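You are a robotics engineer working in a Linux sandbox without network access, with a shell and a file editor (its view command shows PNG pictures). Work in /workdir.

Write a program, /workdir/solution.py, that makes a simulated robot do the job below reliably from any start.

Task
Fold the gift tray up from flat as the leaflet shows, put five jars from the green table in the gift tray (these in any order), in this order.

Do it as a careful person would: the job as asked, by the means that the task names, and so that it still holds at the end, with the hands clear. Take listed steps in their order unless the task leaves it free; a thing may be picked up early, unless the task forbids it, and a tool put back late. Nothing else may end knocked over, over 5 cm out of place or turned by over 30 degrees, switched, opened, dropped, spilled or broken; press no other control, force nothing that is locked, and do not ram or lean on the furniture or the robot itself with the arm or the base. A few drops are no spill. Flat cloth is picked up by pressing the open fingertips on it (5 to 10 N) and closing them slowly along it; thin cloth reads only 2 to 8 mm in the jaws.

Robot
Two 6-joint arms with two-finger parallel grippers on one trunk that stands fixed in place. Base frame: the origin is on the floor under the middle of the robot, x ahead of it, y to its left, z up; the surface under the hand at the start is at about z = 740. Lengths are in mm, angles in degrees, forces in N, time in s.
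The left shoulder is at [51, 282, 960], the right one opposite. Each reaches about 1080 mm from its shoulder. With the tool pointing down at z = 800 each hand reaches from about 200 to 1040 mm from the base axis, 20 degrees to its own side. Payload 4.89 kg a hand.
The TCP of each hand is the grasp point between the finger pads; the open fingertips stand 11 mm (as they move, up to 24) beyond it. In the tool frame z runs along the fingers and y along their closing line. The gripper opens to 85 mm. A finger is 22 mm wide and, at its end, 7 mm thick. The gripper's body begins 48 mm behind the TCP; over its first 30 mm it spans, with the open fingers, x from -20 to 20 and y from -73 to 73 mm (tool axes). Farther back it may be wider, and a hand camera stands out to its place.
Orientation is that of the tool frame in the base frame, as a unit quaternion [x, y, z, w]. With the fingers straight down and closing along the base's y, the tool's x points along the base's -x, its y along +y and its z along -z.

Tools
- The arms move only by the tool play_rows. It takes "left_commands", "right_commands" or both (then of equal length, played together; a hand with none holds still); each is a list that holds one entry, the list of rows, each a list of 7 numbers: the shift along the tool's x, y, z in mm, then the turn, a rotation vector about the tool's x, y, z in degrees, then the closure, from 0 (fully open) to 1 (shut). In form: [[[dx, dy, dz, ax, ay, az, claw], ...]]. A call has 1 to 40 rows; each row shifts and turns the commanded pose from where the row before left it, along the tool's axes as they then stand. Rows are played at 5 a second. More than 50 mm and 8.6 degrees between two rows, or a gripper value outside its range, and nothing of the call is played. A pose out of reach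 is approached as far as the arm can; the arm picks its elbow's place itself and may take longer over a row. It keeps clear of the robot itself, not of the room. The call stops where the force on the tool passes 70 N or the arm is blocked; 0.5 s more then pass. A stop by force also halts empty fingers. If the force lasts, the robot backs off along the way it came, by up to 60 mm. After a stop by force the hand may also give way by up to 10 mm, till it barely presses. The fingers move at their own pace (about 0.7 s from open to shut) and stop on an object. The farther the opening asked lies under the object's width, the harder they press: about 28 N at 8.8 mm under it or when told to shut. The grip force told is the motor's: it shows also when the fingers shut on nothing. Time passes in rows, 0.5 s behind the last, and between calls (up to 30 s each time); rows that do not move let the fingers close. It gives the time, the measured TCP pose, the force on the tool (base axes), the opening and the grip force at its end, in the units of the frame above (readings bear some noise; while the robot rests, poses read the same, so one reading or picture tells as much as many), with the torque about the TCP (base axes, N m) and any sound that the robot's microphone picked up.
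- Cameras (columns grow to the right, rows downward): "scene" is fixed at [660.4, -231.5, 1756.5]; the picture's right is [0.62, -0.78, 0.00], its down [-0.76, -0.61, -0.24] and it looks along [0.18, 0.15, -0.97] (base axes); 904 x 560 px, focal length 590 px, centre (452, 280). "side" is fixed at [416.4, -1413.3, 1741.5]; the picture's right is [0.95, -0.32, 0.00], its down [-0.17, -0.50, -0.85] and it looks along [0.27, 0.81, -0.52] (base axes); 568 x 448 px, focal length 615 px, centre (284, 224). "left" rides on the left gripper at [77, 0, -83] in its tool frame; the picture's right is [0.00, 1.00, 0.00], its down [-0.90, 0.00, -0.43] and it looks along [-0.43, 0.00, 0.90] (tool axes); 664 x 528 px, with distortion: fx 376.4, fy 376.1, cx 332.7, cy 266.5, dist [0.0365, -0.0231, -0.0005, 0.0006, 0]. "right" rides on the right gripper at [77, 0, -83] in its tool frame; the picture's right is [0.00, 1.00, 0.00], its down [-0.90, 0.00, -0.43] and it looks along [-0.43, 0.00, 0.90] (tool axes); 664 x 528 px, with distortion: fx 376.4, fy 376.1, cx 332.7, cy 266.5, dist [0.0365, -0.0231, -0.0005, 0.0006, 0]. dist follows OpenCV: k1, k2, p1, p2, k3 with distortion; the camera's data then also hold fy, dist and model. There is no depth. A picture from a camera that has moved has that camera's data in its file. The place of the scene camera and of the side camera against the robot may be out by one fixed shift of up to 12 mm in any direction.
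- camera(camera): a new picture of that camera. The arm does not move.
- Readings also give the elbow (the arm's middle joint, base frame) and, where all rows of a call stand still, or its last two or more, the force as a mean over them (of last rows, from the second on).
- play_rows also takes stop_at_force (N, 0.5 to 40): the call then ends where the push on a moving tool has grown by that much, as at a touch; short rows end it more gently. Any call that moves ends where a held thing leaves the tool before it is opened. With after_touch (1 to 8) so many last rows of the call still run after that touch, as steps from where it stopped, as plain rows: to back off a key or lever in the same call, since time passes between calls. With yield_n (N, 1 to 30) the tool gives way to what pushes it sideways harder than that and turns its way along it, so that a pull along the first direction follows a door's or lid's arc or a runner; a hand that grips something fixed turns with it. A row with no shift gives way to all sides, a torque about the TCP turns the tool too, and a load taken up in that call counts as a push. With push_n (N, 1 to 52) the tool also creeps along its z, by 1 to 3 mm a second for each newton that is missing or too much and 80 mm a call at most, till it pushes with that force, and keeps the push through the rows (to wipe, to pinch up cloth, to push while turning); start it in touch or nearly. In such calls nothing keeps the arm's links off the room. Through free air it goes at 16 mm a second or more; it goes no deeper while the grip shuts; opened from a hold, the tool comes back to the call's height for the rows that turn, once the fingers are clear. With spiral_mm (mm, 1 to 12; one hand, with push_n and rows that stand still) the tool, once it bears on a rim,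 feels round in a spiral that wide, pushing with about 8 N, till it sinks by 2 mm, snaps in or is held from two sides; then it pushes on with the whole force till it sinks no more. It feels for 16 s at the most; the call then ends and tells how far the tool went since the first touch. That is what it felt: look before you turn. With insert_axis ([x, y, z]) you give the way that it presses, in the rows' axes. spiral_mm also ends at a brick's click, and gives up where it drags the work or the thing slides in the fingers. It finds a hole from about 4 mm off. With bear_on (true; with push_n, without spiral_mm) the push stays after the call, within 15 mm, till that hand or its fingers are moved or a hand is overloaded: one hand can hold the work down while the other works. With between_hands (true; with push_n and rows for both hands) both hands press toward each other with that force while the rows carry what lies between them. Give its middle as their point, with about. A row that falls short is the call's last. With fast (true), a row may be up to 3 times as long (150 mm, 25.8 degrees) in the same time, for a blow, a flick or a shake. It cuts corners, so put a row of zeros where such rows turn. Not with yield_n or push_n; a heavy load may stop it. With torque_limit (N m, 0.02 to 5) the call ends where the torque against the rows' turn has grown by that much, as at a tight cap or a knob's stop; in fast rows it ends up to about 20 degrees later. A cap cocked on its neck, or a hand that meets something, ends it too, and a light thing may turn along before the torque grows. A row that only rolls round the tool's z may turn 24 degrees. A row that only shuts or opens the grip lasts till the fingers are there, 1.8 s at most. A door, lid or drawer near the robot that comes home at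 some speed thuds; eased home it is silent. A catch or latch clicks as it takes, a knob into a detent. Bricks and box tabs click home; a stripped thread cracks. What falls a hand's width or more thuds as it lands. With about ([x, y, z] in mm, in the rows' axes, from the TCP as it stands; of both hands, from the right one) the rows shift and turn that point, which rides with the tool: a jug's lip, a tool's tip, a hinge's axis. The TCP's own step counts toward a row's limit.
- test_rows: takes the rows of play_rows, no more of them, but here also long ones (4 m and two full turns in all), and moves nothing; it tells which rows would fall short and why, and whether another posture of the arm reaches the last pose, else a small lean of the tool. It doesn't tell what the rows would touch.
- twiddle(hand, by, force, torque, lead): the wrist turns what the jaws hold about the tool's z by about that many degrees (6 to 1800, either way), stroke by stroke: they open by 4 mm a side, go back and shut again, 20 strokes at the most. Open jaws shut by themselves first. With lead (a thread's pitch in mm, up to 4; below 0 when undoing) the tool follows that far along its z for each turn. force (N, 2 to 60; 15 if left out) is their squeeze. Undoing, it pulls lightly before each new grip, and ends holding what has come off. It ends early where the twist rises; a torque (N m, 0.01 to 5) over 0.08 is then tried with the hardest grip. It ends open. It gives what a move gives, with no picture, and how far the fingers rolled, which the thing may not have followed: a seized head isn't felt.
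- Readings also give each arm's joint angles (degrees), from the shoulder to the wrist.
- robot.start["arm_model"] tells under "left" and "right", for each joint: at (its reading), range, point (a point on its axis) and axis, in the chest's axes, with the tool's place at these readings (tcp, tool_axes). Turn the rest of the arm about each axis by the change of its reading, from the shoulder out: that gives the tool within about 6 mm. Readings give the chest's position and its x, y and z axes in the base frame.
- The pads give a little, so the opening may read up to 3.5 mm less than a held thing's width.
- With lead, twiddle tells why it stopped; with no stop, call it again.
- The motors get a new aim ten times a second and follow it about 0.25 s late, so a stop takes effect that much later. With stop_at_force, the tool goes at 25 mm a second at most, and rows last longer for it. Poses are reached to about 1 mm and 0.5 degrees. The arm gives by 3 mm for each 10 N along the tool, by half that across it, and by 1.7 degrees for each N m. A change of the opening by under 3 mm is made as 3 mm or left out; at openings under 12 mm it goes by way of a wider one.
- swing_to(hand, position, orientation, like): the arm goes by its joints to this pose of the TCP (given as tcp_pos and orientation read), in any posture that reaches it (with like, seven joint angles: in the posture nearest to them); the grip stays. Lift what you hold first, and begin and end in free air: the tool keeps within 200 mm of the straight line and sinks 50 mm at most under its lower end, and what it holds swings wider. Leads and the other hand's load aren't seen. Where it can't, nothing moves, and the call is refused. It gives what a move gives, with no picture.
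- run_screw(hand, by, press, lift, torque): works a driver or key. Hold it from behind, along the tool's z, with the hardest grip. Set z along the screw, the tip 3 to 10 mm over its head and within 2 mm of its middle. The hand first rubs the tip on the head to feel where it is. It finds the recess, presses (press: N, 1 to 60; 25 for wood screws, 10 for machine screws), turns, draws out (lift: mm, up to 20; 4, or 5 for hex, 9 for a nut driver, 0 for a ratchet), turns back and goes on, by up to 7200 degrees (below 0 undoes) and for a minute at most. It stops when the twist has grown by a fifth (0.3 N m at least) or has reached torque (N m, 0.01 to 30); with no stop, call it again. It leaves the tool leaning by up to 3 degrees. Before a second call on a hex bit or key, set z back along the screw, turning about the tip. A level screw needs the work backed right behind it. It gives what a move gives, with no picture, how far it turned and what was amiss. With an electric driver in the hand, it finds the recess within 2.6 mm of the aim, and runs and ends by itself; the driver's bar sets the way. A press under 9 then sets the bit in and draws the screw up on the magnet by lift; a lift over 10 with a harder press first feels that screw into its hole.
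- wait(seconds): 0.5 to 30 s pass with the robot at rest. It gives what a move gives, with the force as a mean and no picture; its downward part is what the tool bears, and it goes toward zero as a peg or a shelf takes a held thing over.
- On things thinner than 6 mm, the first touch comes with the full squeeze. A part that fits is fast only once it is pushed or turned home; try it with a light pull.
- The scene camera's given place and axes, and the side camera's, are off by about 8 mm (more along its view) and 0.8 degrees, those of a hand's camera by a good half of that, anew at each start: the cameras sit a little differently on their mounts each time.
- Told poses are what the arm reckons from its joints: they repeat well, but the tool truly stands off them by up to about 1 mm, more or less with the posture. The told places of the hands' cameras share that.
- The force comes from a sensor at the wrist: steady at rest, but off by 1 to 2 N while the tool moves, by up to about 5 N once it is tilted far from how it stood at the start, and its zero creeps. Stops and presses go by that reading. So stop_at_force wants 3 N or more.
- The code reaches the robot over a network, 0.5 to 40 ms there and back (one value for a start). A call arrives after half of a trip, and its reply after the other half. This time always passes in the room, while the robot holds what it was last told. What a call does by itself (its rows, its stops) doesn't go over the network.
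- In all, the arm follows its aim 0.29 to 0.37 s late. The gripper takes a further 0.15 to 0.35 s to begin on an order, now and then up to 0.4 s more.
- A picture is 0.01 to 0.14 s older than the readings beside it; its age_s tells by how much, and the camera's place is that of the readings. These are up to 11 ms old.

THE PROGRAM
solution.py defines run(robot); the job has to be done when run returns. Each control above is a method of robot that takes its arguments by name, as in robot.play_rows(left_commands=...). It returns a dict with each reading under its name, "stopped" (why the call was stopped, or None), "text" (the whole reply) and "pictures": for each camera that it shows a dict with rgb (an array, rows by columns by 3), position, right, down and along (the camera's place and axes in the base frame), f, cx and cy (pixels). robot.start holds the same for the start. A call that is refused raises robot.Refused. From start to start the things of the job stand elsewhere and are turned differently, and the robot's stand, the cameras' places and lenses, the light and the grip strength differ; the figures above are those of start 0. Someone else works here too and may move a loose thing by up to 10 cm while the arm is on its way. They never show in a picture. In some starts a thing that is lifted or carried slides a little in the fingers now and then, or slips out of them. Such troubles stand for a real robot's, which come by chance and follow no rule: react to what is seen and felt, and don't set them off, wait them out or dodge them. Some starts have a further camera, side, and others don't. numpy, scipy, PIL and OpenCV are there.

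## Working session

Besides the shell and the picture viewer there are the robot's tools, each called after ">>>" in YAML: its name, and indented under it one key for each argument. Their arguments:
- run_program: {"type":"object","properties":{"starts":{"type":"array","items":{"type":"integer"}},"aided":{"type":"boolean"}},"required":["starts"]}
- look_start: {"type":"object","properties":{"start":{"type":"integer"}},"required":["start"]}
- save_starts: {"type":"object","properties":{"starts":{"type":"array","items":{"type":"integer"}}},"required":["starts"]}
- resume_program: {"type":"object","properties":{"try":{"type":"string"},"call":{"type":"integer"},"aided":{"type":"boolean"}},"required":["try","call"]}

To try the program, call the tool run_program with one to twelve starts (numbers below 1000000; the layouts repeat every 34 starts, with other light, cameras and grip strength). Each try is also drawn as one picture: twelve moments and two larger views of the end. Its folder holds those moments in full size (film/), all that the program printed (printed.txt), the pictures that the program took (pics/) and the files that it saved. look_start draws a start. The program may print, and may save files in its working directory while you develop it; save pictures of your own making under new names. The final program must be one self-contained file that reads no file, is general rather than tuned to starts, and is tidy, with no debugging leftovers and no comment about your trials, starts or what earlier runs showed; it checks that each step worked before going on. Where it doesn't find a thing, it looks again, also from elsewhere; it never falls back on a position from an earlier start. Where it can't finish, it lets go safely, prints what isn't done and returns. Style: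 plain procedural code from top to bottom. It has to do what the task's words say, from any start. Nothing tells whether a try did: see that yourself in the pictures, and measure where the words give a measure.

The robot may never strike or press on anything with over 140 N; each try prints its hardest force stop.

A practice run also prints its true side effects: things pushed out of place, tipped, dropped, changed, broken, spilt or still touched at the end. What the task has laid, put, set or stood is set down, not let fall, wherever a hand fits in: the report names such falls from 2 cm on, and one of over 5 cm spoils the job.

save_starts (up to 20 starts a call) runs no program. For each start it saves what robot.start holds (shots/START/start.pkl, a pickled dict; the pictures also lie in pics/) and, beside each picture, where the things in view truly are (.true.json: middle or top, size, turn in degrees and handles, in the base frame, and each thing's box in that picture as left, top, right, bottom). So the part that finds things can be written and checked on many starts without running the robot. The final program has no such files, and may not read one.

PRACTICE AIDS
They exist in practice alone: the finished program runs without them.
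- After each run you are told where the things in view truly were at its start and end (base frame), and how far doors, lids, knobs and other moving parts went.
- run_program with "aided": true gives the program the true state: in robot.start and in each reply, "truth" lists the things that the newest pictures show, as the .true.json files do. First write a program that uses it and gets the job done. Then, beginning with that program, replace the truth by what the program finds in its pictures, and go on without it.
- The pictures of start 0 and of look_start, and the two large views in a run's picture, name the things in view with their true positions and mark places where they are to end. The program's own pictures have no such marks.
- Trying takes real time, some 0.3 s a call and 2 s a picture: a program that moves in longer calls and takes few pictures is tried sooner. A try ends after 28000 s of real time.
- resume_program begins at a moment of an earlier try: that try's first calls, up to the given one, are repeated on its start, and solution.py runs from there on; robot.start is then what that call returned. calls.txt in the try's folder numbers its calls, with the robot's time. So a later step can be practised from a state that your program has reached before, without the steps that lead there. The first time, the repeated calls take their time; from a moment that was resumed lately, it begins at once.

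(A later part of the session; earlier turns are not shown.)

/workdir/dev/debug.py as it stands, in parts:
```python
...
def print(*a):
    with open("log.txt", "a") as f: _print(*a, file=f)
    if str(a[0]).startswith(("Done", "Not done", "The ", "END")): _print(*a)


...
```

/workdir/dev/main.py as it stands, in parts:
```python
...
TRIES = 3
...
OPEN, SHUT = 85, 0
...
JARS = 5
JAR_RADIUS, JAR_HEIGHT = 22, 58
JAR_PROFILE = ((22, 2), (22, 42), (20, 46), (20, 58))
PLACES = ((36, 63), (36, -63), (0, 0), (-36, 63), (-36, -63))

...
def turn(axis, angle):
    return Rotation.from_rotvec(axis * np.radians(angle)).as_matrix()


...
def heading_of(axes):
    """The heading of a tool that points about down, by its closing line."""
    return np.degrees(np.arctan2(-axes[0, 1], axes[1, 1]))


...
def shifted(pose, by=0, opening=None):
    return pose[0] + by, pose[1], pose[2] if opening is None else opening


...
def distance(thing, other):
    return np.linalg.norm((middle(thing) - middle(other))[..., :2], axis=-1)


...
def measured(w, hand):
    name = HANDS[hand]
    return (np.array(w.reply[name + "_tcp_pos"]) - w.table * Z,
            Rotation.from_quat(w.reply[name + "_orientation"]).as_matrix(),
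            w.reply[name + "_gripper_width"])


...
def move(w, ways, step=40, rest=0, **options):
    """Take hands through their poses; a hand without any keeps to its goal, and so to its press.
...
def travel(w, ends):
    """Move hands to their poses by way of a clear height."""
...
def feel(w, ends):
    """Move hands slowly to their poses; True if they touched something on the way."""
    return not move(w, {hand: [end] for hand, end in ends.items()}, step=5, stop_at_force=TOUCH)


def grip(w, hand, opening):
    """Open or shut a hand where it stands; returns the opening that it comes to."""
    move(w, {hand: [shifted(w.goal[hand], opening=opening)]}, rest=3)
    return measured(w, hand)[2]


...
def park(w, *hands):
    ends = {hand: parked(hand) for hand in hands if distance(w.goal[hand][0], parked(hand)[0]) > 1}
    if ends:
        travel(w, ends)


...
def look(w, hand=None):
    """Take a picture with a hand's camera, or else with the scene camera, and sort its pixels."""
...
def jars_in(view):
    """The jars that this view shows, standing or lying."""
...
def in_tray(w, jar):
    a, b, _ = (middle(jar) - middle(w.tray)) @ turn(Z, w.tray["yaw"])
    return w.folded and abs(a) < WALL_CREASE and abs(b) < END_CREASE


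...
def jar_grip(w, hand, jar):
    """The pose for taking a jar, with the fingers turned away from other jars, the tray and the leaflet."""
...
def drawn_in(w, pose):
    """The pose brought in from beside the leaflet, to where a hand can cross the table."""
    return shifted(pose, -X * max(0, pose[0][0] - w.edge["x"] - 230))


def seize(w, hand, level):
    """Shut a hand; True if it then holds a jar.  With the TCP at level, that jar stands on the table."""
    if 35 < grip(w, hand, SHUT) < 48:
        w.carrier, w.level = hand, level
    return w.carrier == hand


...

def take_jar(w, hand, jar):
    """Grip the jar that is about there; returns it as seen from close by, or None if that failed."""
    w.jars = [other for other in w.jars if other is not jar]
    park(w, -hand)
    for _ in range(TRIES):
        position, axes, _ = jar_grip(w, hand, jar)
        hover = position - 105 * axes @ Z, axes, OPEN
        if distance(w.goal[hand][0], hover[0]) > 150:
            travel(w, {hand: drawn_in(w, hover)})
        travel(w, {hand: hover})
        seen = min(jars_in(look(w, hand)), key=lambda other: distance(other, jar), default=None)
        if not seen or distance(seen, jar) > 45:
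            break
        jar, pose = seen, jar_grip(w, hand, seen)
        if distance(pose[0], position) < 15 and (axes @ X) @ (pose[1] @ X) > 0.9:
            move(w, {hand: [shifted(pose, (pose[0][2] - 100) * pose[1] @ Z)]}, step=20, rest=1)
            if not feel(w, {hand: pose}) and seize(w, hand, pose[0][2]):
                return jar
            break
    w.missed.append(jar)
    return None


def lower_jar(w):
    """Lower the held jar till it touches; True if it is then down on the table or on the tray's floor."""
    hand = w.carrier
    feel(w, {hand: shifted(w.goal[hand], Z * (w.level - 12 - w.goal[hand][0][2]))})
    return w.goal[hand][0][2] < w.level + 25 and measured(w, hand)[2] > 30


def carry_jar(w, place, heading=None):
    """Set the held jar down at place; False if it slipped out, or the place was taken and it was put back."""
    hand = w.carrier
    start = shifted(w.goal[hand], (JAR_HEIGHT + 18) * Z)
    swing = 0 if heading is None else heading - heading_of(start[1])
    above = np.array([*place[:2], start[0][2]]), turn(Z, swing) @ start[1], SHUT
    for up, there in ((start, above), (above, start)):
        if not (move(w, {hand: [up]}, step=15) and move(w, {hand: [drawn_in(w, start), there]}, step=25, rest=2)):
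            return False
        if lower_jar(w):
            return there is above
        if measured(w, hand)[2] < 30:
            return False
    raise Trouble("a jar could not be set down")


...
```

```bash
cd /workdir && python3 - <<'EOF'
s = open('dev/main.py').read()
s = s.replace('''JAR_RADIUS, JAR_HEIGHT = 22, 58
''', '''JAR_RADIUS, JAR_HEIGHT = 22, 58
SAG = 35                    # how far a jar can slide down in the fingers and still be held
''')
a = s.index('def take_jar(w, hand, jar):'); b = s.index('def carry_jar(')
s = s[:a] + '''def take_jar(w, hand, jar):
    """Grip the jar that is about there; returns it as seen from close by, or None if that failed."""
    def backed(pose, by):
        return shifted(pose, -by * pose[1] @ Z)

    w.jars = [other for other in w.jars if other is not jar]
    park(w, -hand)
    for _ in range(TRIES):
        hover = shifted(backed(jar_grip(w, hand, jar), 105), opening=OPEN)
        if distance(w.goal[hand][0], hover[0]) > 150:
            travel(w, {hand: drawn_in(w, hover)})
        travel(w, {hand: hover})
        seen = min(jars_in(look(w, hand)), key=lambda other: distance(other, jar), default=None)
        if not seen or distance(seen, jar) > 45:
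            break
        off, jar = distance(seen, jar), seen
        if off < 15:
            pose = jar_grip(w, hand, jar)
            move(w, {hand: [backed(pose, 105), backed(pose, 100 - pose[0][2])]}, step=20, rest=1)
            if not feel(w, {hand: pose}) and seize(w, hand, pose[0][2]):
                return jar
            break
    w.missed.append(jar)
    return None


def lower_jar(w):
    """Lower the held jar till it touches; True if it is then down on the table or on the tray's floor."""
    hand = w.carrier
    feel(w, {hand: shifted(w.goal[hand], Z * (w.level - 12 - w.goal[hand][0][2]))})
    return w.goal[hand][0][2] < w.level + SAG + 10 and measured(w, hand)[2] > 30


''' + s[b:]
s = s.replace("start = shifted(w.goal[hand], (JAR_HEIGHT + 18) * Z)", "start = shifted(w.goal[hand], (JAR_HEIGHT + SAG + 2) * Z)")
open('dev/main.py','w').write(s)
EOF
cat > dev/e11.py <<'EOF'


# fault injection: let a jar fall somewhere over or beside the tray
_carry = carry_jar
_F = {"n": 0}


def carry_jar(w, place, heading=None):
    if heading is not None and w.folded and in_tray(w, place):
        if "rng" not in _F:
            _F["rng"] = np.random.default_rng(int(abs(w.robot.start["left_tcp_pos"][0]) * 10))
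            _F["at"] = _F["rng"].integers(1, 5)
        _F["n"] += 1
        if _F["n"] == _F["at"] + 1:
            hand = w.carrier
            start = shifted(w.goal[hand], (JAR_HEIGHT + SAG + 2) * Z)
            above = np.array([*place[:2], start[0][2]]), turn(Z, heading - heading_of(start[1])) @ start[1], SHUT
            d = drawn_in(w, start)[0] - above[0]
            off = _F["rng"].uniform(10, 75)
            there = shifted(above, d / np.linalg.norm(d) * off)
            move(w, {hand: [start]}, step=15); move(w, {hand: [drawn_in(w, start), there]}, step=25, rest=2)
            w.carrier = None
            grip(w, hand, 54)
            print("INJECT", _F["at"], off, there[0])
            return False
    return _carry(w, place, heading)
EOF
./mk e11
```

```text
(no output)
```

>>> run_program:
  starts: [49,55,56,57,60,61,64,65,66,67]
  aided: true

```text
start 49: the program ran to its end; ended at 902 s after 363 calls; force stops 0; side effects: gift jar was dropped, not set down; jar was let fall 7 cm into its place; picture: runs/031_start49/film.png
truly, at the start (base frame, mm): gift tray middle [771.0, 29.0, 741.0], turned -114.0 degrees; jar middle [865.0, -265.0, 769.0], turned -67.0 degrees; gift tray inside top [775.0, 27.0, 743.0], turned -114.0 degrees; jar middle [845.0, 403.0, 769.0], turned -71.0 degrees; jar middle [908.0, 265.0, 769.0], turned -91.0 degrees; jar middle [929.0, -354.0, 769.0], turned -46.0 degrees; jar middle [1021.0, 291.0, 769.0], turned -94.0 degrees; gift tray left front ear middle [739.0, 207.0, 741.0], turned to 0.0 degrees (shut 90.0, open 0.0); gift tray front wall middle [677.0, 71.0, 741.0], turned to 0.0 degrees (shut 90.0, open 0.0); gift tray left wall top middle [843.0, 188.0, 741.0], turned to 0.0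 degrees (shut 90.0, open 0.0); gift tray left outer wall middle [830.0, 161.0, 741.0], turned to 0.0 degrees (shut 90.0, open 0.0); gift tray left inner wall middle [854.0, 215.0, 741.0], turned to 0.0 degrees (shut 90.0, open 0.0); gift tray right inner wall middle [688.0, -158.0, 741.0], turned to 0.0 degrees (shut 90.0, open 0.0); gift tray right wall top middle [700.0, -131.0, 741.0], turned to 0.0 degrees (shut 90.0, open 0.0); gift tray right outer wall middle [712.0, -104.0, 741.0], turned to 0.0 degrees (shut 90.0, open 0.0); gift tray right back ear middle [804.0, -149.0, 741.0], turned to 0.0 degrees (shut 90.0, open 0.0)
truly, at the end (base frame, mm): gift tray middle [689.0, 0.0, 741.0], turned 90.0 degrees; jar middle [724.0, 62.0, 772.0], turned -69.0 degrees; gift tray inside top [685.0, 0.0, 743.0], turned 90.0 degrees; jar middle [726.0, -64.0, 772.0], turned -78.0 degrees; jar middle [689.0, -1.0, 772.0], turned -69.0 degrees; jar middle [655.0, 62.0, 772.0], turned -50.0 degrees; jar middle [652.0, -64.0, 772.0], turned -86.0 degrees; gift tray left wall top middle [689.0, -115.0, 795.0], turned to 90.0 degrees (shut 90.0, open 0.0); gift tray right wall top middle [689.0, 115.0, 795.0], turned to 87.3 degrees (shut 90.0, open 0.0); gift tray left back ear middle [647.0, -115.0, 767.0], turned to 89.6 degrees (shut 90.0, open 0.0); gift tray right back ear middle [647.0, 115.0, 767.0], turned to 89.6 degrees (shut 90.0, open 0.0); gift tray left outer wall middle [689.0, -118.0, 768.0], turned to 89.5 degrees (shut 90.0, open 0.0); gift tray right outer wall middle [688.0, 119.0, 768.0], turned to 89.5 degrees (shut 90.0, open 0.0); gift tray left inner wall middle [689.0, -111.0, 768.0], turned to 89.3 degrees (shut 90.0, open 0.0); gift tray right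 inner wall middle [689.0, 111.0, 769.0], turned to 91.9 degrees (shut 90.0, open 0.0); gift tray left front ear middle [731.0, -115.0, 767.0], turned to 89.6 degrees (shut 90.0, open 0.0)
truly, parts that move: gift tray left front ear turns from 90 (shut) to 0 (open) degrees: 0 at the start, -31.3 to 153.1 on the way, 89.6 at the end; gift tray front wall turns from 90 (shut) to 0 (open) degrees: 0 at the start, 0 to 148 on the way, 89.4 at the end; gift tray left wall top turns from 90 (shut) to 0 (open) degrees: 0 at the start, 0 to 99.6 on the way, 90 at the end; gift tray left outer wall turns from 90 (shut) to 0 (open) degrees: 0 at the start, -0.1 to 91.7 on the way, 89.5 at the end; gift tray left inner wall turns from 90 (shut) to 0 (open) degrees: 0 at the start, 0 to 108.8 on the way, 89.3 at the end; gift tray right inner wall turns from 90 (shut) to 0 (open) degrees: 0 at the start, 0 to 109.1 on the way, 91.9 at the end; gift tray right wall top turns from 90 (shut) to 0 (open) degrees: 0 at the start, 0 to 94.8 on the way, 87.3 at the end; gift tray right outer wall turns from 90 (shut) to 0 (open) degrees: 0 at the start, 0 to 93.3 on the way, 89.5 at the end
Done: the tray is folded and holds the five jars.
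END bw=90 fw=89 lbe=90 lfe=90 liw=89 low=90 lwt=90 rbe=90 rfe=90 riw=92 row=90 rwt=87

start 55: the program ran to its end; ended at 920 s after 365 calls; force stops 0; side effects: gift jar was dropped, not set down; jar was let fall 8 cm into its place; picture: runs/031_start55/film.png
truly, at the start (base frame, mm): gift tray middle [729.0, 5.0, 741.0], turned 57.0 degrees; jar middle [929.0, -307.0, 769.0], turned -89.0 degrees; gift tray inside top [726.0, 7.0, 743.0], turned 57.0 degrees; jar middle [1007.0, -338.0, 769.0], turned -76.0 degrees; jar middle [986.0, 359.0, 769.0], turned -53.0 degrees; jar middle [770.0, 300.0, 769.0], turned -67.0 degrees; jar middle [920.0, 266.0, 769.0], turned -137.0 degrees; gift tray right back ear middle [726.0, 186.0, 741.0], turned to 0.0 degrees (shut 90.0, open 0.0); gift tray back wall middle [643.0, 61.0, 741.0], turned to 0.0 degrees (shut 90.0, open 0.0); gift tray right outer wall middle [809.0, 126.0, 741.0], turned to 0.0 degrees (shut 90.0, open 0.0); gift tray right wall top middle [825.0, 151.0, 741.0], turned to 0.0 degrees (shut 90.0, open 0.0); gift tray right inner wall middle [841.0, 176.0, 741.0], turned to 0.0 degrees (shut 90.0, open 0.0); gift tray left back ear middle [562.0, -64.0, 741.0], turned to 0.0 degrees (shut 90.0, open 0.0)
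truly, at the end (base frame, mm): gift tray middle [693.0, -1.0, 741.0], turned -90.0 degrees; jar middle [727.0, 62.0, 772.0], turned -61.0 degrees; gift tray inside top [697.0, -1.0, 743.0], turned -90.0 degrees; jar middle [729.0, -64.0, 772.0], turned -138.0 degrees; jar middle [691.0, -1.0, 772.0], turned -50.0 degrees; jar middle [660.0, 63.0, 772.0], turned -72.0 degrees; jar middle [657.0, -63.0, 772.0], turned -127.0 degrees; gift tray left wall top middle [694.0, 115.0, 794.0], turned to 91.7 degrees (shut 90.0, open 0.0); gift tray right wall top middle [692.0, -116.0, 795.0], turned to 89.6 degrees (shut 90.0, open 0.0); gift tray left front ear middle [652.0, 115.0, 767.0], turned to 89.6 degrees (shut 90.0, open 0.0); gift tray right front ear middle [651.0, -115.0, 767.0], turned to 89.6 degrees (shut 90.0, open 0.0); gift tray left outer wall middle [694.0, 118.0, 768.0], turned to 89.5 degrees (shut 90.0, open 0.0); gift tray right outer wall middle [692.0, -119.0, 768.0], turned to 89.5 degrees (shut 90.0, open 0.0); gift tray left inner wall middle [694.0, 111.0, 768.0], turned to 87.6 degrees (shut 90.0, open 0.0); gift tray right inner wall middle [693.0, -112.0, 768.0], turned to 89.6 degrees (shut 90.0, open 0.0); gift tray left back ear middle [736.0, 114.0, 767.0], turned to 89.6 degrees (shut 90.0, open 0.0)
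truly, parts that move: gift tray right back ear turns from 90 (shut) to 0 (open) degrees: 0 at the start, -28.4 to 154.9 on the way, 89.6 at the end; gift tray back wall turns from 90 (shut) to 0 (open) degrees: 0 at the start, 0 to 147.2 on the way, 89.4 at the end; gift tray right outer wall turns from 90 (shut) to 0 (open) degrees: 0 at the start, -0.1 to 92 on the way, 89.5 at the end; gift tray right wall top turns from 90 (shut) to 0 (open) degrees: 0 at the start, 0 to 99.7 on the way, 89.6 at the end; gift tray right inner wall turns from 90 (shut) to 0 (open) degrees: 0 at the start, 0 to 108.5 on the way, 89.6 at the end; gift tray left back ear turns from 90 (shut) to 0 (open) degrees: 0 at the start, -28.4 to 156.5 on the way, 89.6 at the end; gift tray left outer wall turns from 90 (shut) to 0 (open) degrees: 0 at the start, 0 to 93.7 on the way, 89.5 at the end; gift tray front wall turns from 90 (shut) to 0 (open) degrees: 0 at the start, 0 to 148.1 on the way, 90.2 at the end
Done: the tray is folded and holds the five jars.
END bw=89 fw=90 lbe=90 lfe=90 liw=88 low=90 lwt=92 rbe=90 rfe=90 riw=90 row=90 rwt=90

start 56: the program ran to its end; ended at 978 s after 391 calls; force stops 0; side effects: none; picture: runs/031_start56/film.png
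truly, at the start (base frame, mm): gift tray middle [810.0, 24.0, 741.0], turned -106.0 degrees; jar middle [945.0, 416.0, 769.0], turned -87.0 degrees; gift tray inside top [814.0, 23.0, 743.0], turned -106.0 degrees; jar middle [769.0, -274.0, 769.0], turned -58.0 degrees; jar middle [967.0, -396.0, 769.0], turned -105.0 degrees; jar middle [754.0, 297.0, 769.0], turned -104.0 degrees; jar middle [837.0, 339.0, 769.0], turned -112.0 degrees; gift tray right inner wall middle [754.0, -172.0, 741.0], turned to 0.0 degrees (shut 90.0, open 0.0); gift tray right wall top middle [762.0, -144.0, 741.0], turned to 0.0 degrees (shut 90.0, open 0.0); gift tray right front ear middle [671.0, -91.0, 741.0], turned to 0.0 degrees (shut 90.0, open 0.0); gift tray right outer wall middle [770.0, -115.0, 741.0], turned to 0.0 degrees (shut 90.0, open 0.0); gift tray left front ear middle [754.0, 196.0, 741.0], turned to 0.0 degrees (shut 90.0, open 0.0); gift tray right back ear middle [867.0, -148.0, 741.0], turned to 0.0 degrees (shut 90.0, open 0.0); gift tray left inner wall middle [867.0, 220.0, 741.0], turned to 0.0 degrees (shut 90.0, open 0.0); gift tray left wall top middle [859.0, 192.0, 741.0], turned to 0.0 degrees (shut 90.0, open 0.0); gift tray left outer wall middle [851.0, 163.0, 741.0], turned to 0.0 degrees (shut 90.0, open 0.0)
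truly, at the end (base frame, mm): gift tray middle [685.0, -2.0, 741.0], turned 90.0 degrees; jar middle [720.0, 62.0, 772.0], turned -98.0 degrees; gift tray inside top [681.0, -2.0, 743.0], turned 90.0 degrees; jar middle [649.0, -64.0, 772.0], turned 7.0 degrees; jar middle [720.0, -64.0, 772.0], turned -106.0 degrees; jar middle [683.0, -3.0, 772.0], turned -87.0 degrees; jar middle [650.0, 61.0, 772.0], turned -106.0 degrees; gift tray left wall top middle [685.0, -117.0, 795.0], turned to 89.7 degrees (shut 90.0, open 0.0); gift tray right wall top middle [685.0, 113.0, 794.0], turned to 90.9 degrees (shut 90.0, open 0.0); gift tray left back ear middle [643.0, -117.0, 767.0], turned to 89.6 degrees (shut 90.0, open 0.0); gift tray left outer wall middle [685.0, -121.0, 768.0], turned to 89.5 degrees (shut 90.0, open 0.0); gift tray right back ear middle [643.0, 113.0, 767.0], turned to 89.6 degrees (shut 90.0, open 0.0); gift tray right outer wall middle [685.0, 116.0, 768.0], turned to 89.5 degrees (shut 90.0, open 0.0); gift tray left inner wall middle [685.0, -114.0, 768.0], turned to 89.6 degrees (shut 90.0, open 0.0); gift tray right inner wall middle [685.0, 109.0, 768.0], turned to 88.4 degrees (shut 90.0, open 0.0); gift tray left front ear middle [727.0, -117.0, 767.0], turned to 89.6 degrees (shut 90.0, open 0.0)
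truly, parts that move: gift tray right inner wall turns from 90 (shut) to 0 (open) degrees: 0 at the start, 0 to 99.1 on the way, 88.4 at the end; gift tray right wall top turns from 90 (shut) to 0 (open) degrees: 0 at the start, 0 to 99.4 on the way, 90.9 at the end; gift tray right front ear turns from 90 (shut) to 0 (open) degrees: 0 at the start, -26.9 to 152.8 on the way, 89.6 at the end; gift tray right outer wall turns from 90 (shut) to 0 (open) degrees: 0 at the start, 0 to 93.2 on the way, 89.5 at the end; gift tray left front ear turns from 90 (shut) to 0 (open) degrees: 0 at the start, -26.9 to 153.2 on the way, 89.6 at the end; gift tray right back ear turns from 90 (shut) to 0 (open) degrees: 0 at the start, -31.3 to 156.2 on the way, 89.6 at the end; gift tray left inner wall turns from 90 (shut) to 0 (open) degrees: 0 at the start, 0 to 109.6 on the way, 89.6 at the end; gift tray left wall top turns from 90 (shut) to 0 (open) degrees: 0 at the start, 0 to 99.5 on the way, 89.7 at the end
Done: the tray is folded and holds the five jars.
END bw=90 fw=89 lbe=90 lfe=90 liw=90 low=90 lwt=90 rbe=90 rfe=90 riw=88 row=90 rwt=91

start 57: the program ran to its end; ended at 1241 s after 520 calls; force stops 0; side effects: gift jar was dropped, not set down; jar was let fall 10 cm into its place; picture: runs/031_start57/film.png
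truly, at the start (base frame, mm): gift tray middle [858.0, 13.0, 741.0], turned -63.0 degrees; jar middle [821.0, 459.0, 769.0], turned -90.0 degrees; gift tray inside top [862.0, 15.0, 743.0], turned -63.0 degrees; jar middle [922.0, -361.0, 769.0], turned -106.0 degrees; jar middle [810.0, -243.0, 769.0], turned -111.0 degrees; jar middle [885.0, 294.0, 769.0], turned -108.0 degrees; jar middle [832.0, 372.0, 769.0], turned -101.0 degrees; gift tray left inner wall middle [765.0, 195.0, 741.0], turned to 0.0 degrees (shut 90.0, open 0.0); gift tray left front ear middle [699.0, 100.0, 741.0], turned to 0.0 degrees (shut 90.0, open 0.0); gift tray left wall top middle [778.0, 169.0, 741.0], turned to 0.0 degrees (shut 90.0, open 0.0); gift tray left outer wall middle [792.0, 142.0, 741.0], turned to 0.0 degrees (shut 90.0, open 0.0); gift tray left back ear middle [881.0, 192.0, 741.0], turned to 0.0 degrees (shut 90.0, open 0.0); gift tray front wall middle [766.0, -34.0, 741.0], turned to 0.0 degrees (shut 90.0, open 0.0)
truly, at the end (base frame, mm): gift tray middle [694.0, -1.0, 741.0], turned 90.0 degrees; jar middle [741.0, 61.0, 772.0], turned -116.0 degrees; gift tray inside top [690.0, -1.0, 743.0], turned 90.0 degrees; jar middle [729.0, -64.0, 772.0], turned -45.0 degrees; jar middle [693.0, -1.0, 772.0], turned -82.0 degrees; jar middle [698.0, 71.0, 764.0], turned 180.0 degrees; jar middle [651.0, 63.0, 790.0], turned 158.0 degrees; gift tray left wall top middle [694.0, -116.0, 795.0], turned to 88.2 degrees (shut 90.0, open 0.0); gift tray right wall top middle [694.0, 114.0, 795.0], turned to 88.7 degrees (shut 90.0, open 0.0); gift tray left back ear middle [652.0, -116.0, 767.0], turned to 89.6 degrees (shut 90.0, open 0.0); gift tray right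 back ear middle [652.0, 114.0, 767.0], turned to 89.6 degrees (shut 90.0, open 0.0); gift tray left outer wall middle [694.0, -119.0, 768.0], turned to 89.5 degrees (shut 90.0, open 0.0); gift tray right outer wall middle [694.0, 118.0, 768.0], turned to 89.5 degrees (shut 90.0, open 0.0); gift tray left inner wall middle [694.0, -112.0, 769.0], turned to 91.0 degrees (shut 90.0, open 0.0); gift tray right inner wall middle [694.0, 111.0, 769.0], turned to 90.5 degrees (shut 90.0, open 0.0); gift tray left front ear middle [736.0, -116.0, 767.0], turned to 89.6 degrees (shut 90.0, open 0.0)
truly, parts that move: gift tray left inner wall turns from 90 (shut) to 0 (open) degrees: 0 at the start, 0 to 109.2 on the way, 91 at the end; gift tray left front ear turns from 90 (shut) to 0 (open) degrees: 0 at the start, -29.5 to 152.9 on the way, 89.6 at the end; gift tray left wall top turns from 90 (shut) to 0 (open) degrees: 0 at the start, 0 to 99.1 on the way, 88.2 at the end; gift tray left outer wall turns from 90 (shut) to 0 (open) degrees: 0 at the start, -0.1 to 92.1 on the way, 89.5 at the end; gift tray left back ear turns from 90 (shut) to 0 (open) degrees: 0 at the start, -36.2 to 155.7 on the way, 89.6 at the end; gift tray front wall turns from 90 (shut) to 0 (open) degrees: 0 at the start, 0 to 147.5 on the way, 89.4 at the end; gift tray right front ear turns from 90 (shut) to 0 (open) degrees: 0 at the start, -29.5 to 154.7 on the way, 89.6 at the end; gift tray right outer wall turns from 90 (shut) to 0 (open) degrees: 0 at the start, 0 to 93.4 on the way, 89.5 at the end
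Not done: the tray is folded and holds 4 of the 5 jars (no further jar was found).
END bw=89 fw=89 lbe=90 lfe=90 liw=91 low=90 lwt=88 rbe=90 rfe=90 riw=90 row=90 rwt=89

start 60: the program ran to its end; ended at 909 s after 359 calls; force stops 0; side effects: none; picture: runs/031_start60/film.png
truly, at the start (base frame, mm): gift tray middle [827.0, 32.0, 741.0], turned -74.0 degrees; jar middle [989.0, 207.0, 769.0], turned -76.0 degrees; gift tray inside top [831.0, 33.0, 743.0], turned -74.0 degrees; jar middle [801.0, 391.0, 769.0], turned -129.0 degrees; jar middle [977.0, 313.0, 769.0], turned -79.0 degrees; jar middle [860.0, -280.0, 769.0], turned -78.0 degrees; jar middle [825.0, -415.0, 769.0], turned -85.0 degrees; gift tray left inner wall middle [772.0, 228.0, 741.0], turned to 0.0 degrees (shut 90.0, open 0.0); gift tray left front ear middle [689.0, 148.0, 741.0], turned to 0.0 degrees (shut 90.0, open 0.0); gift tray left wall top middle [780.0, 200.0, 741.0], turned to 0.0 degrees (shut 90.0, open 0.0); gift tray left outer wall middle [788.0, 171.0, 741.0], turned to 0.0 degrees (shut 90.0, open 0.0); gift tray left back ear middle [885.0, 203.0, 741.0], turned to 0.0 degrees (shut 90.0, open 0.0); gift tray front wall middle [728.0, 4.0, 741.0], turned to 0.0 degrees (shut 90.0, open 0.0); gift tray back wall middle [927.0, 60.0, 741.0], turned to 0.0 degrees (shut 90.0, open 0.0)
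truly, at the end (base frame, mm): gift tray middle [739.0, 0.0, 741.0], turned 90.0 degrees; jar middle [776.0, 64.0, 772.0], turned -127.0 degrees; gift tray inside top [735.0, 0.0, 743.0], turned 90.0 degrees; jar middle [703.0, -62.0, 772.0], turned -67.0 degrees; jar middle [776.0, -63.0, 772.0], turned -88.0 degrees; jar middle [741.0, 1.0, 772.0], turned -63.0 degrees; jar middle [705.0, 63.0, 772.0], turned -63.0 degrees; gift tray right wall top middle [739.0, 115.0, 795.0], turned to 87.9 degrees (shut 90.0, open 0.0); gift tray left wall top middle [739.0, -115.0, 795.0], turned to 88.5 degrees (shut 90.0, open 0.0); gift tray right back ear middle [697.0, 115.0, 767.0], turned to 89.6 degrees (shut 90.0, open 0.0); gift tray left back ear middle [697.0, -115.0, 767.0], turned to 89.6 degrees (shut 90.0, open 0.0); gift tray right outer wall middle [739.0, 119.0, 768.0], turned to 89.5 degrees (shut 90.0, open 0.0); gift tray left outer wall middle [739.0, -118.0, 768.0], turned to 89.5 degrees (shut 90.0, open 0.0); gift tray right inner wall middle [739.0, 112.0, 769.0], turned to 91.3 degrees (shut 90.0, open 0.0); gift tray left inner wall middle [739.0, -111.0, 769.0], turned to 90.7 degrees (shut 90.0, open 0.0)
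truly, parts that move: gift tray left inner wall turns from 90 (shut) to 0 (open) degrees: 0 at the start, 0 to 108.5 on the way, 90.7 at the end; gift tray left front ear turns from 90 (shut) to 0 (open) degrees: 0 at the start, -27.2 to 153.2 on the way, 89.6 at the end; gift tray left wall top turns from 90 (shut) to 0 (open) degrees: 0 at the start, 0 to 99.7 on the way, 88.5 at the end; gift tray left outer wall turns from 90 (shut) to 0 (open) degrees: 0 at the start, 0 to 92.3 on the way, 89.5 at the end; gift tray left back ear turns from 90 (shut) to 0 (open) degrees: 0 at the start, -28.4 to 155.5 on the way, 89.6 at the end; gift tray front wall turns from 90 (shut) to 0 (open) degrees: 0 at the start, 0 to 146.4 on the way, 89.4 at the end; gift tray back wall turns from 90 (shut) to 0 (open) degrees: 0 at the start, 0 to 147.2 on the way, 90.2 at the end; gift tray right front ear turns from 90 (shut) to 0 (open) degrees: 0 at the start, -27.2 to 155 on the way, 89.6 at the end
Done: the tray is folded and holds the five jars.
END bw=90 fw=89 lbe=90 lfe=90 liw=91 low=90 lwt=88 rbe=90 rfe=90 riw=91 row=90 rwt=88

start 61: the program ran to its end; ended at 1037 s after 440 calls; force stops 0; side effects: gift jar was dropped, not set down; jar was let fall 7 cm into its place; picture: runs/031_start61/film.png
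truly, at the start (base frame, mm): gift tray middle [751.0, -19.0, 741.0], turned -125.0 degrees; jar middle [971.0, 309.0, 769.0], turned -118.0 degrees; gift tray inside top [755.0, -22.0, 743.0], turned -125.0 degrees; jar middle [897.0, -260.0, 769.0], turned -63.0 degrees; jar middle [932.0, 413.0, 769.0], turned -80.0 degrees; jar middle [842.0, 303.0, 769.0], turned -72.0 degrees; jar middle [830.0, -424.0, 769.0], turned -106.0 degrees; gift tray right wall top middle [651.0, -163.0, 741.0], turned to 0.0 degrees (shut 90.0, open 0.0); gift tray right inner wall middle [634.0, -187.0, 741.0], turned to 0.0 degrees (shut 90.0, open 0.0); gift tray right outer wall middle [668.0, -138.0, 741.0], turned to 0.0 degrees (shut 90.0, open 0.0); gift tray right back ear middle [749.0, -200.0, 741.0], turned to 0.0 degrees (shut 90.0, open 0.0); gift tray right front ear middle [582.0, -83.0, 741.0], turned to 0.0 degrees (shut 90.0, open 0.0); gift tray back wall middle [836.0, -79.0, 741.0], turned to 0.0 degrees (shut 90.0, open 0.0); gift tray front wall middle [667.0, 40.0, 741.0], turned to 0.0 degrees (shut 90.0, open 0.0); gift tray left outer wall middle [834.0, 99.0, 741.0], turned to 0.0 degrees (shut 90.0, open 0.0); gift tray left back ear middle [920.0, 45.0, 741.0], turned to 0.0 degrees (shut 90.0, open 0.0)
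truly, at the end (base frame, mm): gift tray middle [684.0, 2.0, 741.0], turned 90.0 degrees; jar middle [706.0, 305.0, 769.0], turned -119.0 degrees; gift tray inside top [680.0, 2.0, 743.0], turned 90.0 degrees; jar middle [716.0, -63.0, 772.0], turned -80.0 degrees; jar middle [730.0, 13.0, 764.0], turned 18.0 degrees; jar middle [932.0, 413.0, 769.0], turned -80.0 degrees; jar middle [971.0, 309.0, 769.0], turned -118.0 degrees; gift tray right wall top middle [683.0, 117.0, 795.0], turned to 88.7 degrees (shut 90.0, open 0.0); gift tray left wall top middle [684.0, -113.0, 795.0], turned to 88.9 degrees (shut 90.0, open 0.0); gift tray right back ear middle [641.0, 117.0, 767.0], turned to 89.6 degrees (shut 90.0, open 0.0); gift tray right outer wall middle [683.0, 120.0, 768.0], turned to 89.5 degrees (shut 90.0, open 0.0); gift tray left back ear middle [642.0, -113.0, 767.0], turned to 89.6 degrees (shut 90.0, open 0.0); gift tray left outer wall middle [684.0, -117.0, 768.0], turned to 89.5 degrees (shut 90.0, open 0.0); gift tray right inner wall middle [683.0, 113.0, 769.0], turned to 90.5 degrees (shut 90.0, open 0.0); gift tray left inner wall middle [684.0, -109.0, 769.0], turned to 90.3 degrees (shut 90.0, open 0.0); gift tray right front ear middle [725.0, 117.0, 767.0], turned to 89.6 degrees (shut 90.0, open 0.0)
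truly, parts that move: gift tray right wall top turns from 90 (shut) to 0 (open) degrees: 0 at the start, 0 to 99.6 on the way, 88.7 at the end; gift tray right inner wall turns from 90 (shut) to 0 (open) degrees: 0 at the start, 0 to 108.1 on the way, 90.5 at the end; gift tray right outer wall turns from 90 (shut) to 0 (open) degrees: 0 at the start, 0 to 93.9 on the way, 89.5 at the end; gift tray right back ear turns from 90 (shut) to 0 (open) degrees: 0 at the start, -27.9 to 154.2 on the way, 89.6 at the end; gift tray right front ear turns from 90 (shut) to 0 (open) degrees: 0 at the start, -24.9 to 153.4 on the way, 89.6 at the end; gift tray back wall turns from 90 (shut) to 0 (open) degrees: 0 at the start, 0 to 146.9 on the way, 90.3 at the end; gift tray front wall turns from 90 (shut) to 0 (open) degrees: 0 at the start, 0 to 145.6 on the way, 90 at the end; gift tray left outer wall turns from 90 (shut) to 0 (open) degrees: 0 at the start, 0 to 90.5 on the way, 89.5 at the end
Not done: the tray is folded and holds 1 of the 5 jars (the jars could not all be put in).
END bw=90 fw=90 lbe=90 lfe=90 liw=90 low=90 lwt=89 rbe=90 rfe=90 riw=90 row=90 rwt=89

start 64: the program ran to its end; ended at 947 s after 375 calls; force stops 0; side effects: gift jar was dropped, not set down; jar was let fall 9 cm into its place; picture: runs/031_start64/film.png
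truly, at the start (base frame, mm): gift tray middle [800.0, -160.0, 741.0], turned 95.0 degrees; jar middle [953.0, 246.0, 769.0], turned -59.0 degrees; gift tray inside top [796.0, -160.0, 743.0], turned 95.0 degrees; jar middle [772.0, 202.0, 769.0], turned -102.0 degrees; jar middle [911.0, -491.0, 769.0], turned -55.0 degrees; jar middle [960.0, -365.0, 769.0], turned -88.0 degrees; jar middle [874.0, 171.0, 769.0], turned -96.0 degrees; gift tray back wall middle [697.0, -170.0, 741.0], turned to 0.0 degrees (shut 90.0, open 0.0); gift tray left back ear middle [712.0, -318.0, 741.0], turned to 0.0 degrees (shut 90.0, open 0.0); gift tray right back ear middle [684.0, -21.0, 741.0], turned to 0.0 degrees (shut 90.0, open 0.0); gift tray left outer wall middle [813.0, -304.0, 741.0], turned to 0.0 degrees (shut 90.0, open 0.0); gift tray left wall top middle [816.0, -334.0, 741.0], turned to 0.0 degrees (shut 90.0, open 0.0); gift tray left inner wall middle [819.0, -363.0, 741.0], turned to 0.0 degrees (shut 90.0, open 0.0); gift tray right outer wall middle [786.0, -16.0, 741.0], turned to 0.0 degrees (shut 90.0, open 0.0); gift tray right wall top middle [783.0, 14.0, 741.0], turned to 0.0 degrees (shut 90.0, open 0.0)
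truly, at the end (base frame, mm): gift tray middle [692.0, 0.0, 741.0], turned -90.0 degrees; jar middle [729.0, 63.0, 772.0], turned -91.0 degrees; gift tray inside top [696.0, 0.0, 743.0], turned -90.0 degrees; jar middle [730.0, -64.0, 772.0], turned -139.0 degrees; jar middle [694.0, 0.0, 772.0], turned -50.0 degrees; jar middle [656.0, 62.0, 772.0], turned -48.0 degrees; jar middle [658.0, -64.0, 772.0], turned -104.0 degrees; gift tray left wall top middle [692.0, 115.0, 794.0], turned to 90.7 degrees (shut 90.0, open 0.0); gift tray right wall top middle [693.0, -116.0, 795.0], turned to 88.9 degrees (shut 90.0, open 0.0); gift tray left front ear middle [650.0, 115.0, 767.0], turned to 89.6 degrees (shut 90.0, open 0.0); gift tray right front ear middle [651.0, -116.0, 767.0], turned to 89.6 degrees (shut 90.0, open 0.0); gift tray left outer wall middle [692.0, 118.0, 768.0], turned to 89.5 degrees (shut 90.0, open 0.0); gift tray right outer wall middle [693.0, -119.0, 768.0], turned to 89.5 degrees (shut 90.0, open 0.0); gift tray left inner wall middle [692.0, 111.0, 768.0], turned to 88.5 degrees (shut 90.0, open 0.0); gift tray right inner wall middle [693.0, -112.0, 769.0], turned to 90.3 degrees (shut 90.0, open 0.0); gift tray left back ear middle [735.0, 115.0, 767.0], turned to 89.6 degrees (shut 90.0, open 0.0)
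truly, parts that move: gift tray back wall turns from 90 (shut) to 0 (open) degrees: 0 at the start, 0 to 148.4 on the way, 89.4 at the end; gift tray left back ear turns from 90 (shut) to 0 (open) degrees: 0 at the start, -32.9 to 155.9 on the way, 89.6 at the end; gift tray right back ear turns from 90 (shut) to 0 (open) degrees: 0 at the start, -32.9 to 154.5 on the way, 89.6 at the end; gift tray left outer wall turns from 90 (shut) to 0 (open) degrees: 0 at the start, 0 to 93.1 on the way, 89.5 at the end; gift tray left wall top turns from 90 (shut) to 0 (open) degrees: 0 at the start, 0 to 99.6 on the way, 90.7 at the end; gift tray left inner wall turns from 90 (shut) to 0 (open) degrees: 0 at the start, 0 to 109 on the way, 88.5 at the end; gift tray right outer wall turns from 90 (shut) to 0 (open) degrees: 0 at the start, -0.1 to 91.2 on the way, 89.5 at the end; gift tray right wall top turns from 90 (shut) to 0 (open) degrees: 0 at the start, 0 to 99.7 on the way, 88.9 at the end
Done: the tray is folded and holds the five jars.
END bw=89 fw=90 lbe=90 lfe=90 liw=88 low=90 lwt=91 rbe=90 rfe=90 riw=90 row=90 rwt=89

start 65: the program ran to its end; ended at 871 s after 353 calls; force stops 0; side effects: gift jar was dropped, not set down; jar was let fall 8 cm into its place; picture: runs/031_start65/film.png
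truly, at the start (base frame, mm): gift tray middle [847.0, 4.0, 741.0], turned -84.0 degrees; jar middle [972.0, 360.0, 769.0], turned -86.0 degrees; gift tray inside top [851.0, 4.0, 743.0], turned -84.0 degrees; jar middle [825.0, 449.0, 769.0], turned -78.0 degrees; jar middle [877.0, -284.0, 769.0], turned -44.0 degrees; jar middle [811.0, 355.0, 769.0], turned -119.0 degrees; jar middle [979.0, -255.0, 769.0], turned -100.0 degrees; gift tray left front ear middle [730.0, 141.0, 741.0], turned to 0.0 degrees (shut 90.0, open 0.0); gift tray left inner wall middle [825.0, 207.0, 741.0], turned to 0.0 degrees (shut 90.0, open 0.0); gift tray left wall top middle [828.0, 177.0, 741.0], turned to 0.0 degrees (shut 90.0, open 0.0); gift tray left outer wall middle [832.0, 148.0, 741.0], turned to 0.0 degrees (shut 90.0, open 0.0); gift tray left back ear middle [932.0, 163.0, 741.0], turned to 0.0 degrees (shut 90.0, open 0.0); gift tray front wall middle [744.0, -7.0, 741.0], turned to 0.0 degrees (shut 90.0, open 0.0)
truly, at the end (base frame, mm): gift tray middle [685.0, -1.0, 741.0], turned 90.0 degrees; jar middle [721.0, 62.0, 772.0], turned -71.0 degrees; gift tray inside top [681.0, -1.0, 743.0], turned 90.0 degrees; jar middle [718.0, -64.0, 772.0], turned -92.0 degrees; jar middle [683.0, -1.0, 772.0], turned -54.0 degrees; jar middle [650.0, 63.0, 772.0], turned -82.0 degrees; jar middle [649.0, -64.0, 772.0], turned -110.0 degrees; gift tray left wall top middle [684.0, -116.0, 795.0], turned to 89.3 degrees (shut 90.0, open 0.0); gift tray right wall top middle [685.0, 115.0, 795.0], turned to 88.3 degrees (shut 90.0, open 0.0); gift tray left back ear middle [642.0, -116.0, 767.0], turned to 89.6 degrees (shut 90.0, open 0.0); gift tray left outer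 wall middle [684.0, -119.0, 768.0], turned to 89.5 degrees (shut 90.0, open 0.0); gift tray right back ear middle [643.0, 115.0, 767.0], turned to 89.6 degrees (shut 90.0, open 0.0); gift tray right outer wall middle [685.0, 118.0, 768.0], turned to 89.5 degrees (shut 90.0, open 0.0); gift tray left inner wall middle [684.0, -112.0, 768.0], turned to 89.9 degrees (shut 90.0, open 0.0); gift tray right inner wall middle [685.0, 111.0, 769.0], turned to 91.0 degrees (shut 90.0, open 0.0); gift tray left front ear middle [727.0, -116.0, 767.0], turned to 89.6 degrees (shut 90.0, open 0.0)
truly, parts that move: gift tray left front ear turns from 90 (shut) to 0 (open) degrees: 0 at the start, -27.7 to 151.8 on the way, 89.6 at the end; gift tray left inner wall turns from 90 (shut) to 0 (open) degrees: 0 at the start, 0 to 108.6 on the way, 89.9 at the end; gift tray left wall top turns from 90 (shut) to 0 (open) degrees: 0 at the start, 0 to 99.4 on the way, 89.3 at the end; gift tray left outer wall turns from 90 (shut) to 0 (open) degrees: 0 at the start, -0.1 to 90.5 on the way, 89.5 at the end; gift tray left back ear turns from 90 (shut) to 0 (open) degrees: 0 at the start, -34.5 to 156.3 on the way, 89.6 at the end; gift tray front wall turns from 90 (shut) to 0 (open) degrees: 0 at the start, 0 to 146.6 on the way, 89.4 at the end; gift tray right front ear turns from 90 (shut) to 0 (open) degrees: 0 at the start, -27.7 to 152.6 on the way, 89.6 at the end; gift tray right outer wall turns from 90 (shut) to 0 (open) degrees: 0 at the start, 0 to 93.6 on the way, 89.5 at the end
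Done: the tray is folded and holds the five jars.
END bw=90 fw=89 lbe=90 lfe=90 liw=90 low=90 lwt=89 rbe=90 rfe=90 riw=91 row=90 rwt=88

start 66: the program ran to its end; ended at 1639 s after 663 calls; force stops 0; side effects: gift jar was dropped, not set down; jar was let fall 9 cm into its place; picture: runs/031_start66/film.png
truly, at the start (base frame, mm): gift tray middle [779.0, 40.0, 741.0], turned -100.0 degrees; jar middle [862.0, -260.0, 769.0], turned -61.0 degrees; gift tray inside top [783.0, 39.0, 743.0], turned -100.0 degrees; jar middle [906.0, 460.0, 769.0], turned -84.0 degrees; jar middle [778.0, 342.0, 769.0], turned -142.0 degrees; jar middle [992.0, -339.0, 769.0], turned -62.0 degrees; jar middle [896.0, 369.0, 769.0], turned -126.0 degrees; gift tray left front ear middle [705.0, 205.0, 741.0], turned to 0.0 degrees (shut 90.0, open 0.0); gift tray left inner wall middle [815.0, 241.0, 741.0], turned to 0.0 degrees (shut 90.0, open 0.0); gift tray left wall top middle [810.0, 212.0, 741.0], turned to 0.0 degrees (shut 90.0, open 0.0); gift tray left outer wall middle [805.0, 183.0, 741.0], turned to 0.0 degrees (shut 90.0, open 0.0)
truly, at the end (base frame, mm): gift tray middle [691.0, -1.0, 741.0], turned 90.0 degrees; jar middle [727.0, 63.0, 772.0], turned -135.0 degrees; gift tray inside top [687.0, -1.0, 743.0], turned 90.0 degrees; jar middle [728.0, -64.0, 772.0], turned -77.0 degrees; jar middle [693.0, 1.0, 772.0], turned -123.0 degrees; jar middle [673.0, 71.0, 764.0], turned 6.0 degrees; jar middle [1070.0, -396.0, 769.0], turned -62.0 degrees; gift tray left wall top middle [691.0, -116.0, 794.0], turned to 91.2 degrees (shut 90.0, open 0.0); gift tray right wall top middle [692.0, 115.0, 795.0], turned to 87.4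 degrees (shut 90.0, open 0.0); gift tray left back ear middle [649.0, -116.0, 767.0], turned to 89.6 degrees (shut 90.0, open 0.0); gift tray right back ear middle [650.0, 115.0, 767.0], turned to 89.6 degrees (shut 90.0, open 0.0); gift tray left outer wall middle [691.0, -119.0, 768.0], turned to 89.5 degrees (shut 90.0, open 0.0); gift tray right outer wall middle [692.0, 118.0, 768.0], turned to 89.5 degrees (shut 90.0, open 0.0); gift tray right inner wall middle [692.0, 111.0, 769.0], turned to 91.8 degrees (shut 90.0, open 0.0); gift tray left inner wall middle [691.0, -112.0, 768.0], turned to 88.0 degrees (shut 90.0, open 0.0); gift tray left front ear middle [733.0, -116.0, 767.0], turned to 89.6 degrees (shut 90.0, open 0.0)
truly, parts that move: gift tray left front ear turns from 90 (shut) to 0 (open) degrees: 0 at the start, -28.4 to 152.7 on the way, 89.6 at the end; gift tray left inner wall turns from 90 (shut) to 0 (open) degrees: 0 at the start, 0 to 108.5 on the way, 88 at the end; gift tray left wall top turns from 90 (shut) to 0 (open) degrees: 0 at the start, 0 to 99.6 on the way, 91.2 at the end; gift tray left outer wall turns from 90 (shut) to 0 (open) degrees: 0 at the start, -0.1 to 91.6 on the way, 89.5 at the end; gift tray front wall turns from 90 (shut) to 0 (open) degrees: 0 at the start, 0 to 147.2 on the way, 89.4 at the end; gift tray right front ear turns from 90 (shut) to 0 (open) degrees: 0 at the start, -28.4 to 152.4 on the way, 89.6 at the end; gift tray right outer wall turns from 90 (shut) to 0 (open) degrees: 0 at the start, 0 to 93.7 on the way, 89.5 at the end; gift tray right wall top turns from 90 (shut) to 0 (open) degrees: 0 at the start, 0 to 98.2 on the way, 87.4 at the end
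Not done: the tray is folded and holds 3 of the 5 jars (the jars could not all be put in).
END bw=90 fw=89 lbe=90 lfe=90 liw=88 low=90 lwt=91 rbe=90 rfe=90 riw=92 row=90 rwt=87

start 67: the program ran to its end; ended at 943 s after 391 calls; force stops 0; side effects: none; picture: runs/031_start67/film.png
truly, at the start (base frame, mm): gift tray middle [721.0, 91.0, 741.0], turned -111.0 degrees; jar middle [806.0, -254.0, 769.0], turned -51.0 degrees; gift tray inside top [725.0, 90.0, 743.0], turned -111.0 degrees; jar middle [934.0, 309.0, 769.0], turned -96.0 degrees; jar middle [1013.0, 344.0, 769.0], turned -118.0 degrees; jar middle [918.0, -353.0, 769.0], turned -38.0 degrees; jar middle [787.0, 441.0, 769.0], turned -127.0 degrees; gift tray left front ear middle [678.0, 267.0, 741.0], turned to 0.0 degrees (shut 90.0, open 0.0); gift tray front wall middle [624.0, 128.0, 741.0], turned to 0.0 degrees (shut 90.0, open 0.0); gift tray right inner wall middle [649.0, -100.0, 741.0], turned to 0.0 degrees (shut 90.0, open 0.0); gift tray left inner wall middle [793.0, 282.0, 741.0], turned to 0.0 degrees (shut 90.0, open 0.0); gift tray left wall top middle [783.0, 255.0, 741.0], turned to 0.0 degrees (shut 90.0, open 0.0); gift tray right wall top middle [659.0, -72.0, 741.0], turned to 0.0 degrees (shut 90.0, open 0.0); gift tray left outer wall middle [772.0, 227.0, 741.0], turned to 0.0 degrees (shut 90.0, open 0.0); gift tray right front ear middle [573.0, -13.0, 741.0], turned to 0.0 degrees (shut 90.0, open 0.0); gift tray right outer wall middle [670.0, -44.0, 741.0], turned to 0.0 degrees (shut 90.0, open 0.0)
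truly, at the end (base frame, mm): gift tray middle [687.0, 3.0, 741.0], turned 90.0 degrees; jar middle [722.0, 64.0, 772.0], turned -128.0 degrees; gift tray inside top [683.0, 3.0, 743.0], turned 90.0 degrees; jar middle [652.0, -62.0, 772.0], turned -68.0 degrees; jar middle [721.0, -62.0, 772.0], turned -42.0 degrees; jar middle [690.0, 2.0, 772.0], turned -88.0 degrees; jar middle [654.0, 65.0, 772.0], turned -113.0 degrees; gift tray right wall top middle [687.0, 118.0, 795.0], turned to 88.6 degrees (shut 90.0, open 0.0); gift tray left wall top middle [688.0, -113.0, 795.0], turned to 89.0 degrees (shut 90.0, open 0.0); gift tray right back ear middle [645.0, 118.0, 767.0], turned to 89.6 degrees (shut 90.0, open 0.0); gift tray right outer wall middle [687.0, 121.0, 768.0], turned to 89.5 degrees (shut 90.0, open 0.0); gift tray left back ear middle [646.0, -113.0, 767.0], turned to 89.6 degrees (shut 90.0, open 0.0); gift tray left outer wall middle [688.0, -116.0, 768.0], turned to 89.5 degrees (shut 90.0, open 0.0); gift tray right inner wall middle [687.0, 114.0, 769.0], turned to 90.7 degrees (shut 90.0, open 0.0); gift tray left inner wall middle [688.0, -109.0, 769.0], turned to 90.3 degrees (shut 90.0, open 0.0); gift tray right front ear middle [729.0, 118.0, 767.0], turned to 89.6 degrees (shut 90.0, open 0.0)
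truly, parts that move: gift tray left front ear turns from 90 (shut) to 0 (open) degrees: 0 at the start, -30.8 to 152.7 on the way, 89.6 at the end; gift tray front wall turns from 90 (shut) to 0 (open) degrees: 0 at the start, 0 to 147.9 on the way, 89.4 at the end; gift tray right inner wall turns from 90 (shut) to 0 (open) degrees: 0 at the start, 0 to 108.3 on the way, 90.7 at the end; gift tray left inner wall turns from 90 (shut) to 0 (open) degrees: 0 at the start, 0 to 108.9 on the way, 90.3 at the end; gift tray left wall top turns from 90 (shut) to 0 (open) degrees: 0 at the start, 0 to 99.6 on the way, 89 at the end; gift tray right wall top turns from 90 (shut) to 0 (open) degrees: 0 at the start, -0.1 to 99.4 on the way, 88.6 at the end; gift tray left outer wall turns from 90 (shut) to 0 (open) degrees: 0 at the start, -0.1 to 91 on the way, 89.5 at the end; gift tray right front ear turns from 90 (shut) to 0 (open) degrees: 0 at the start, -30.8 to 155 on the way, 89.6 at the end
Done: the tray is folded and holds the five jars.
END bw=90 fw=89 lbe=90 lfe=90 liw=90 low=90 lwt=89 rbe=90 rfe=90 riw=91 row=90 rwt=89
```

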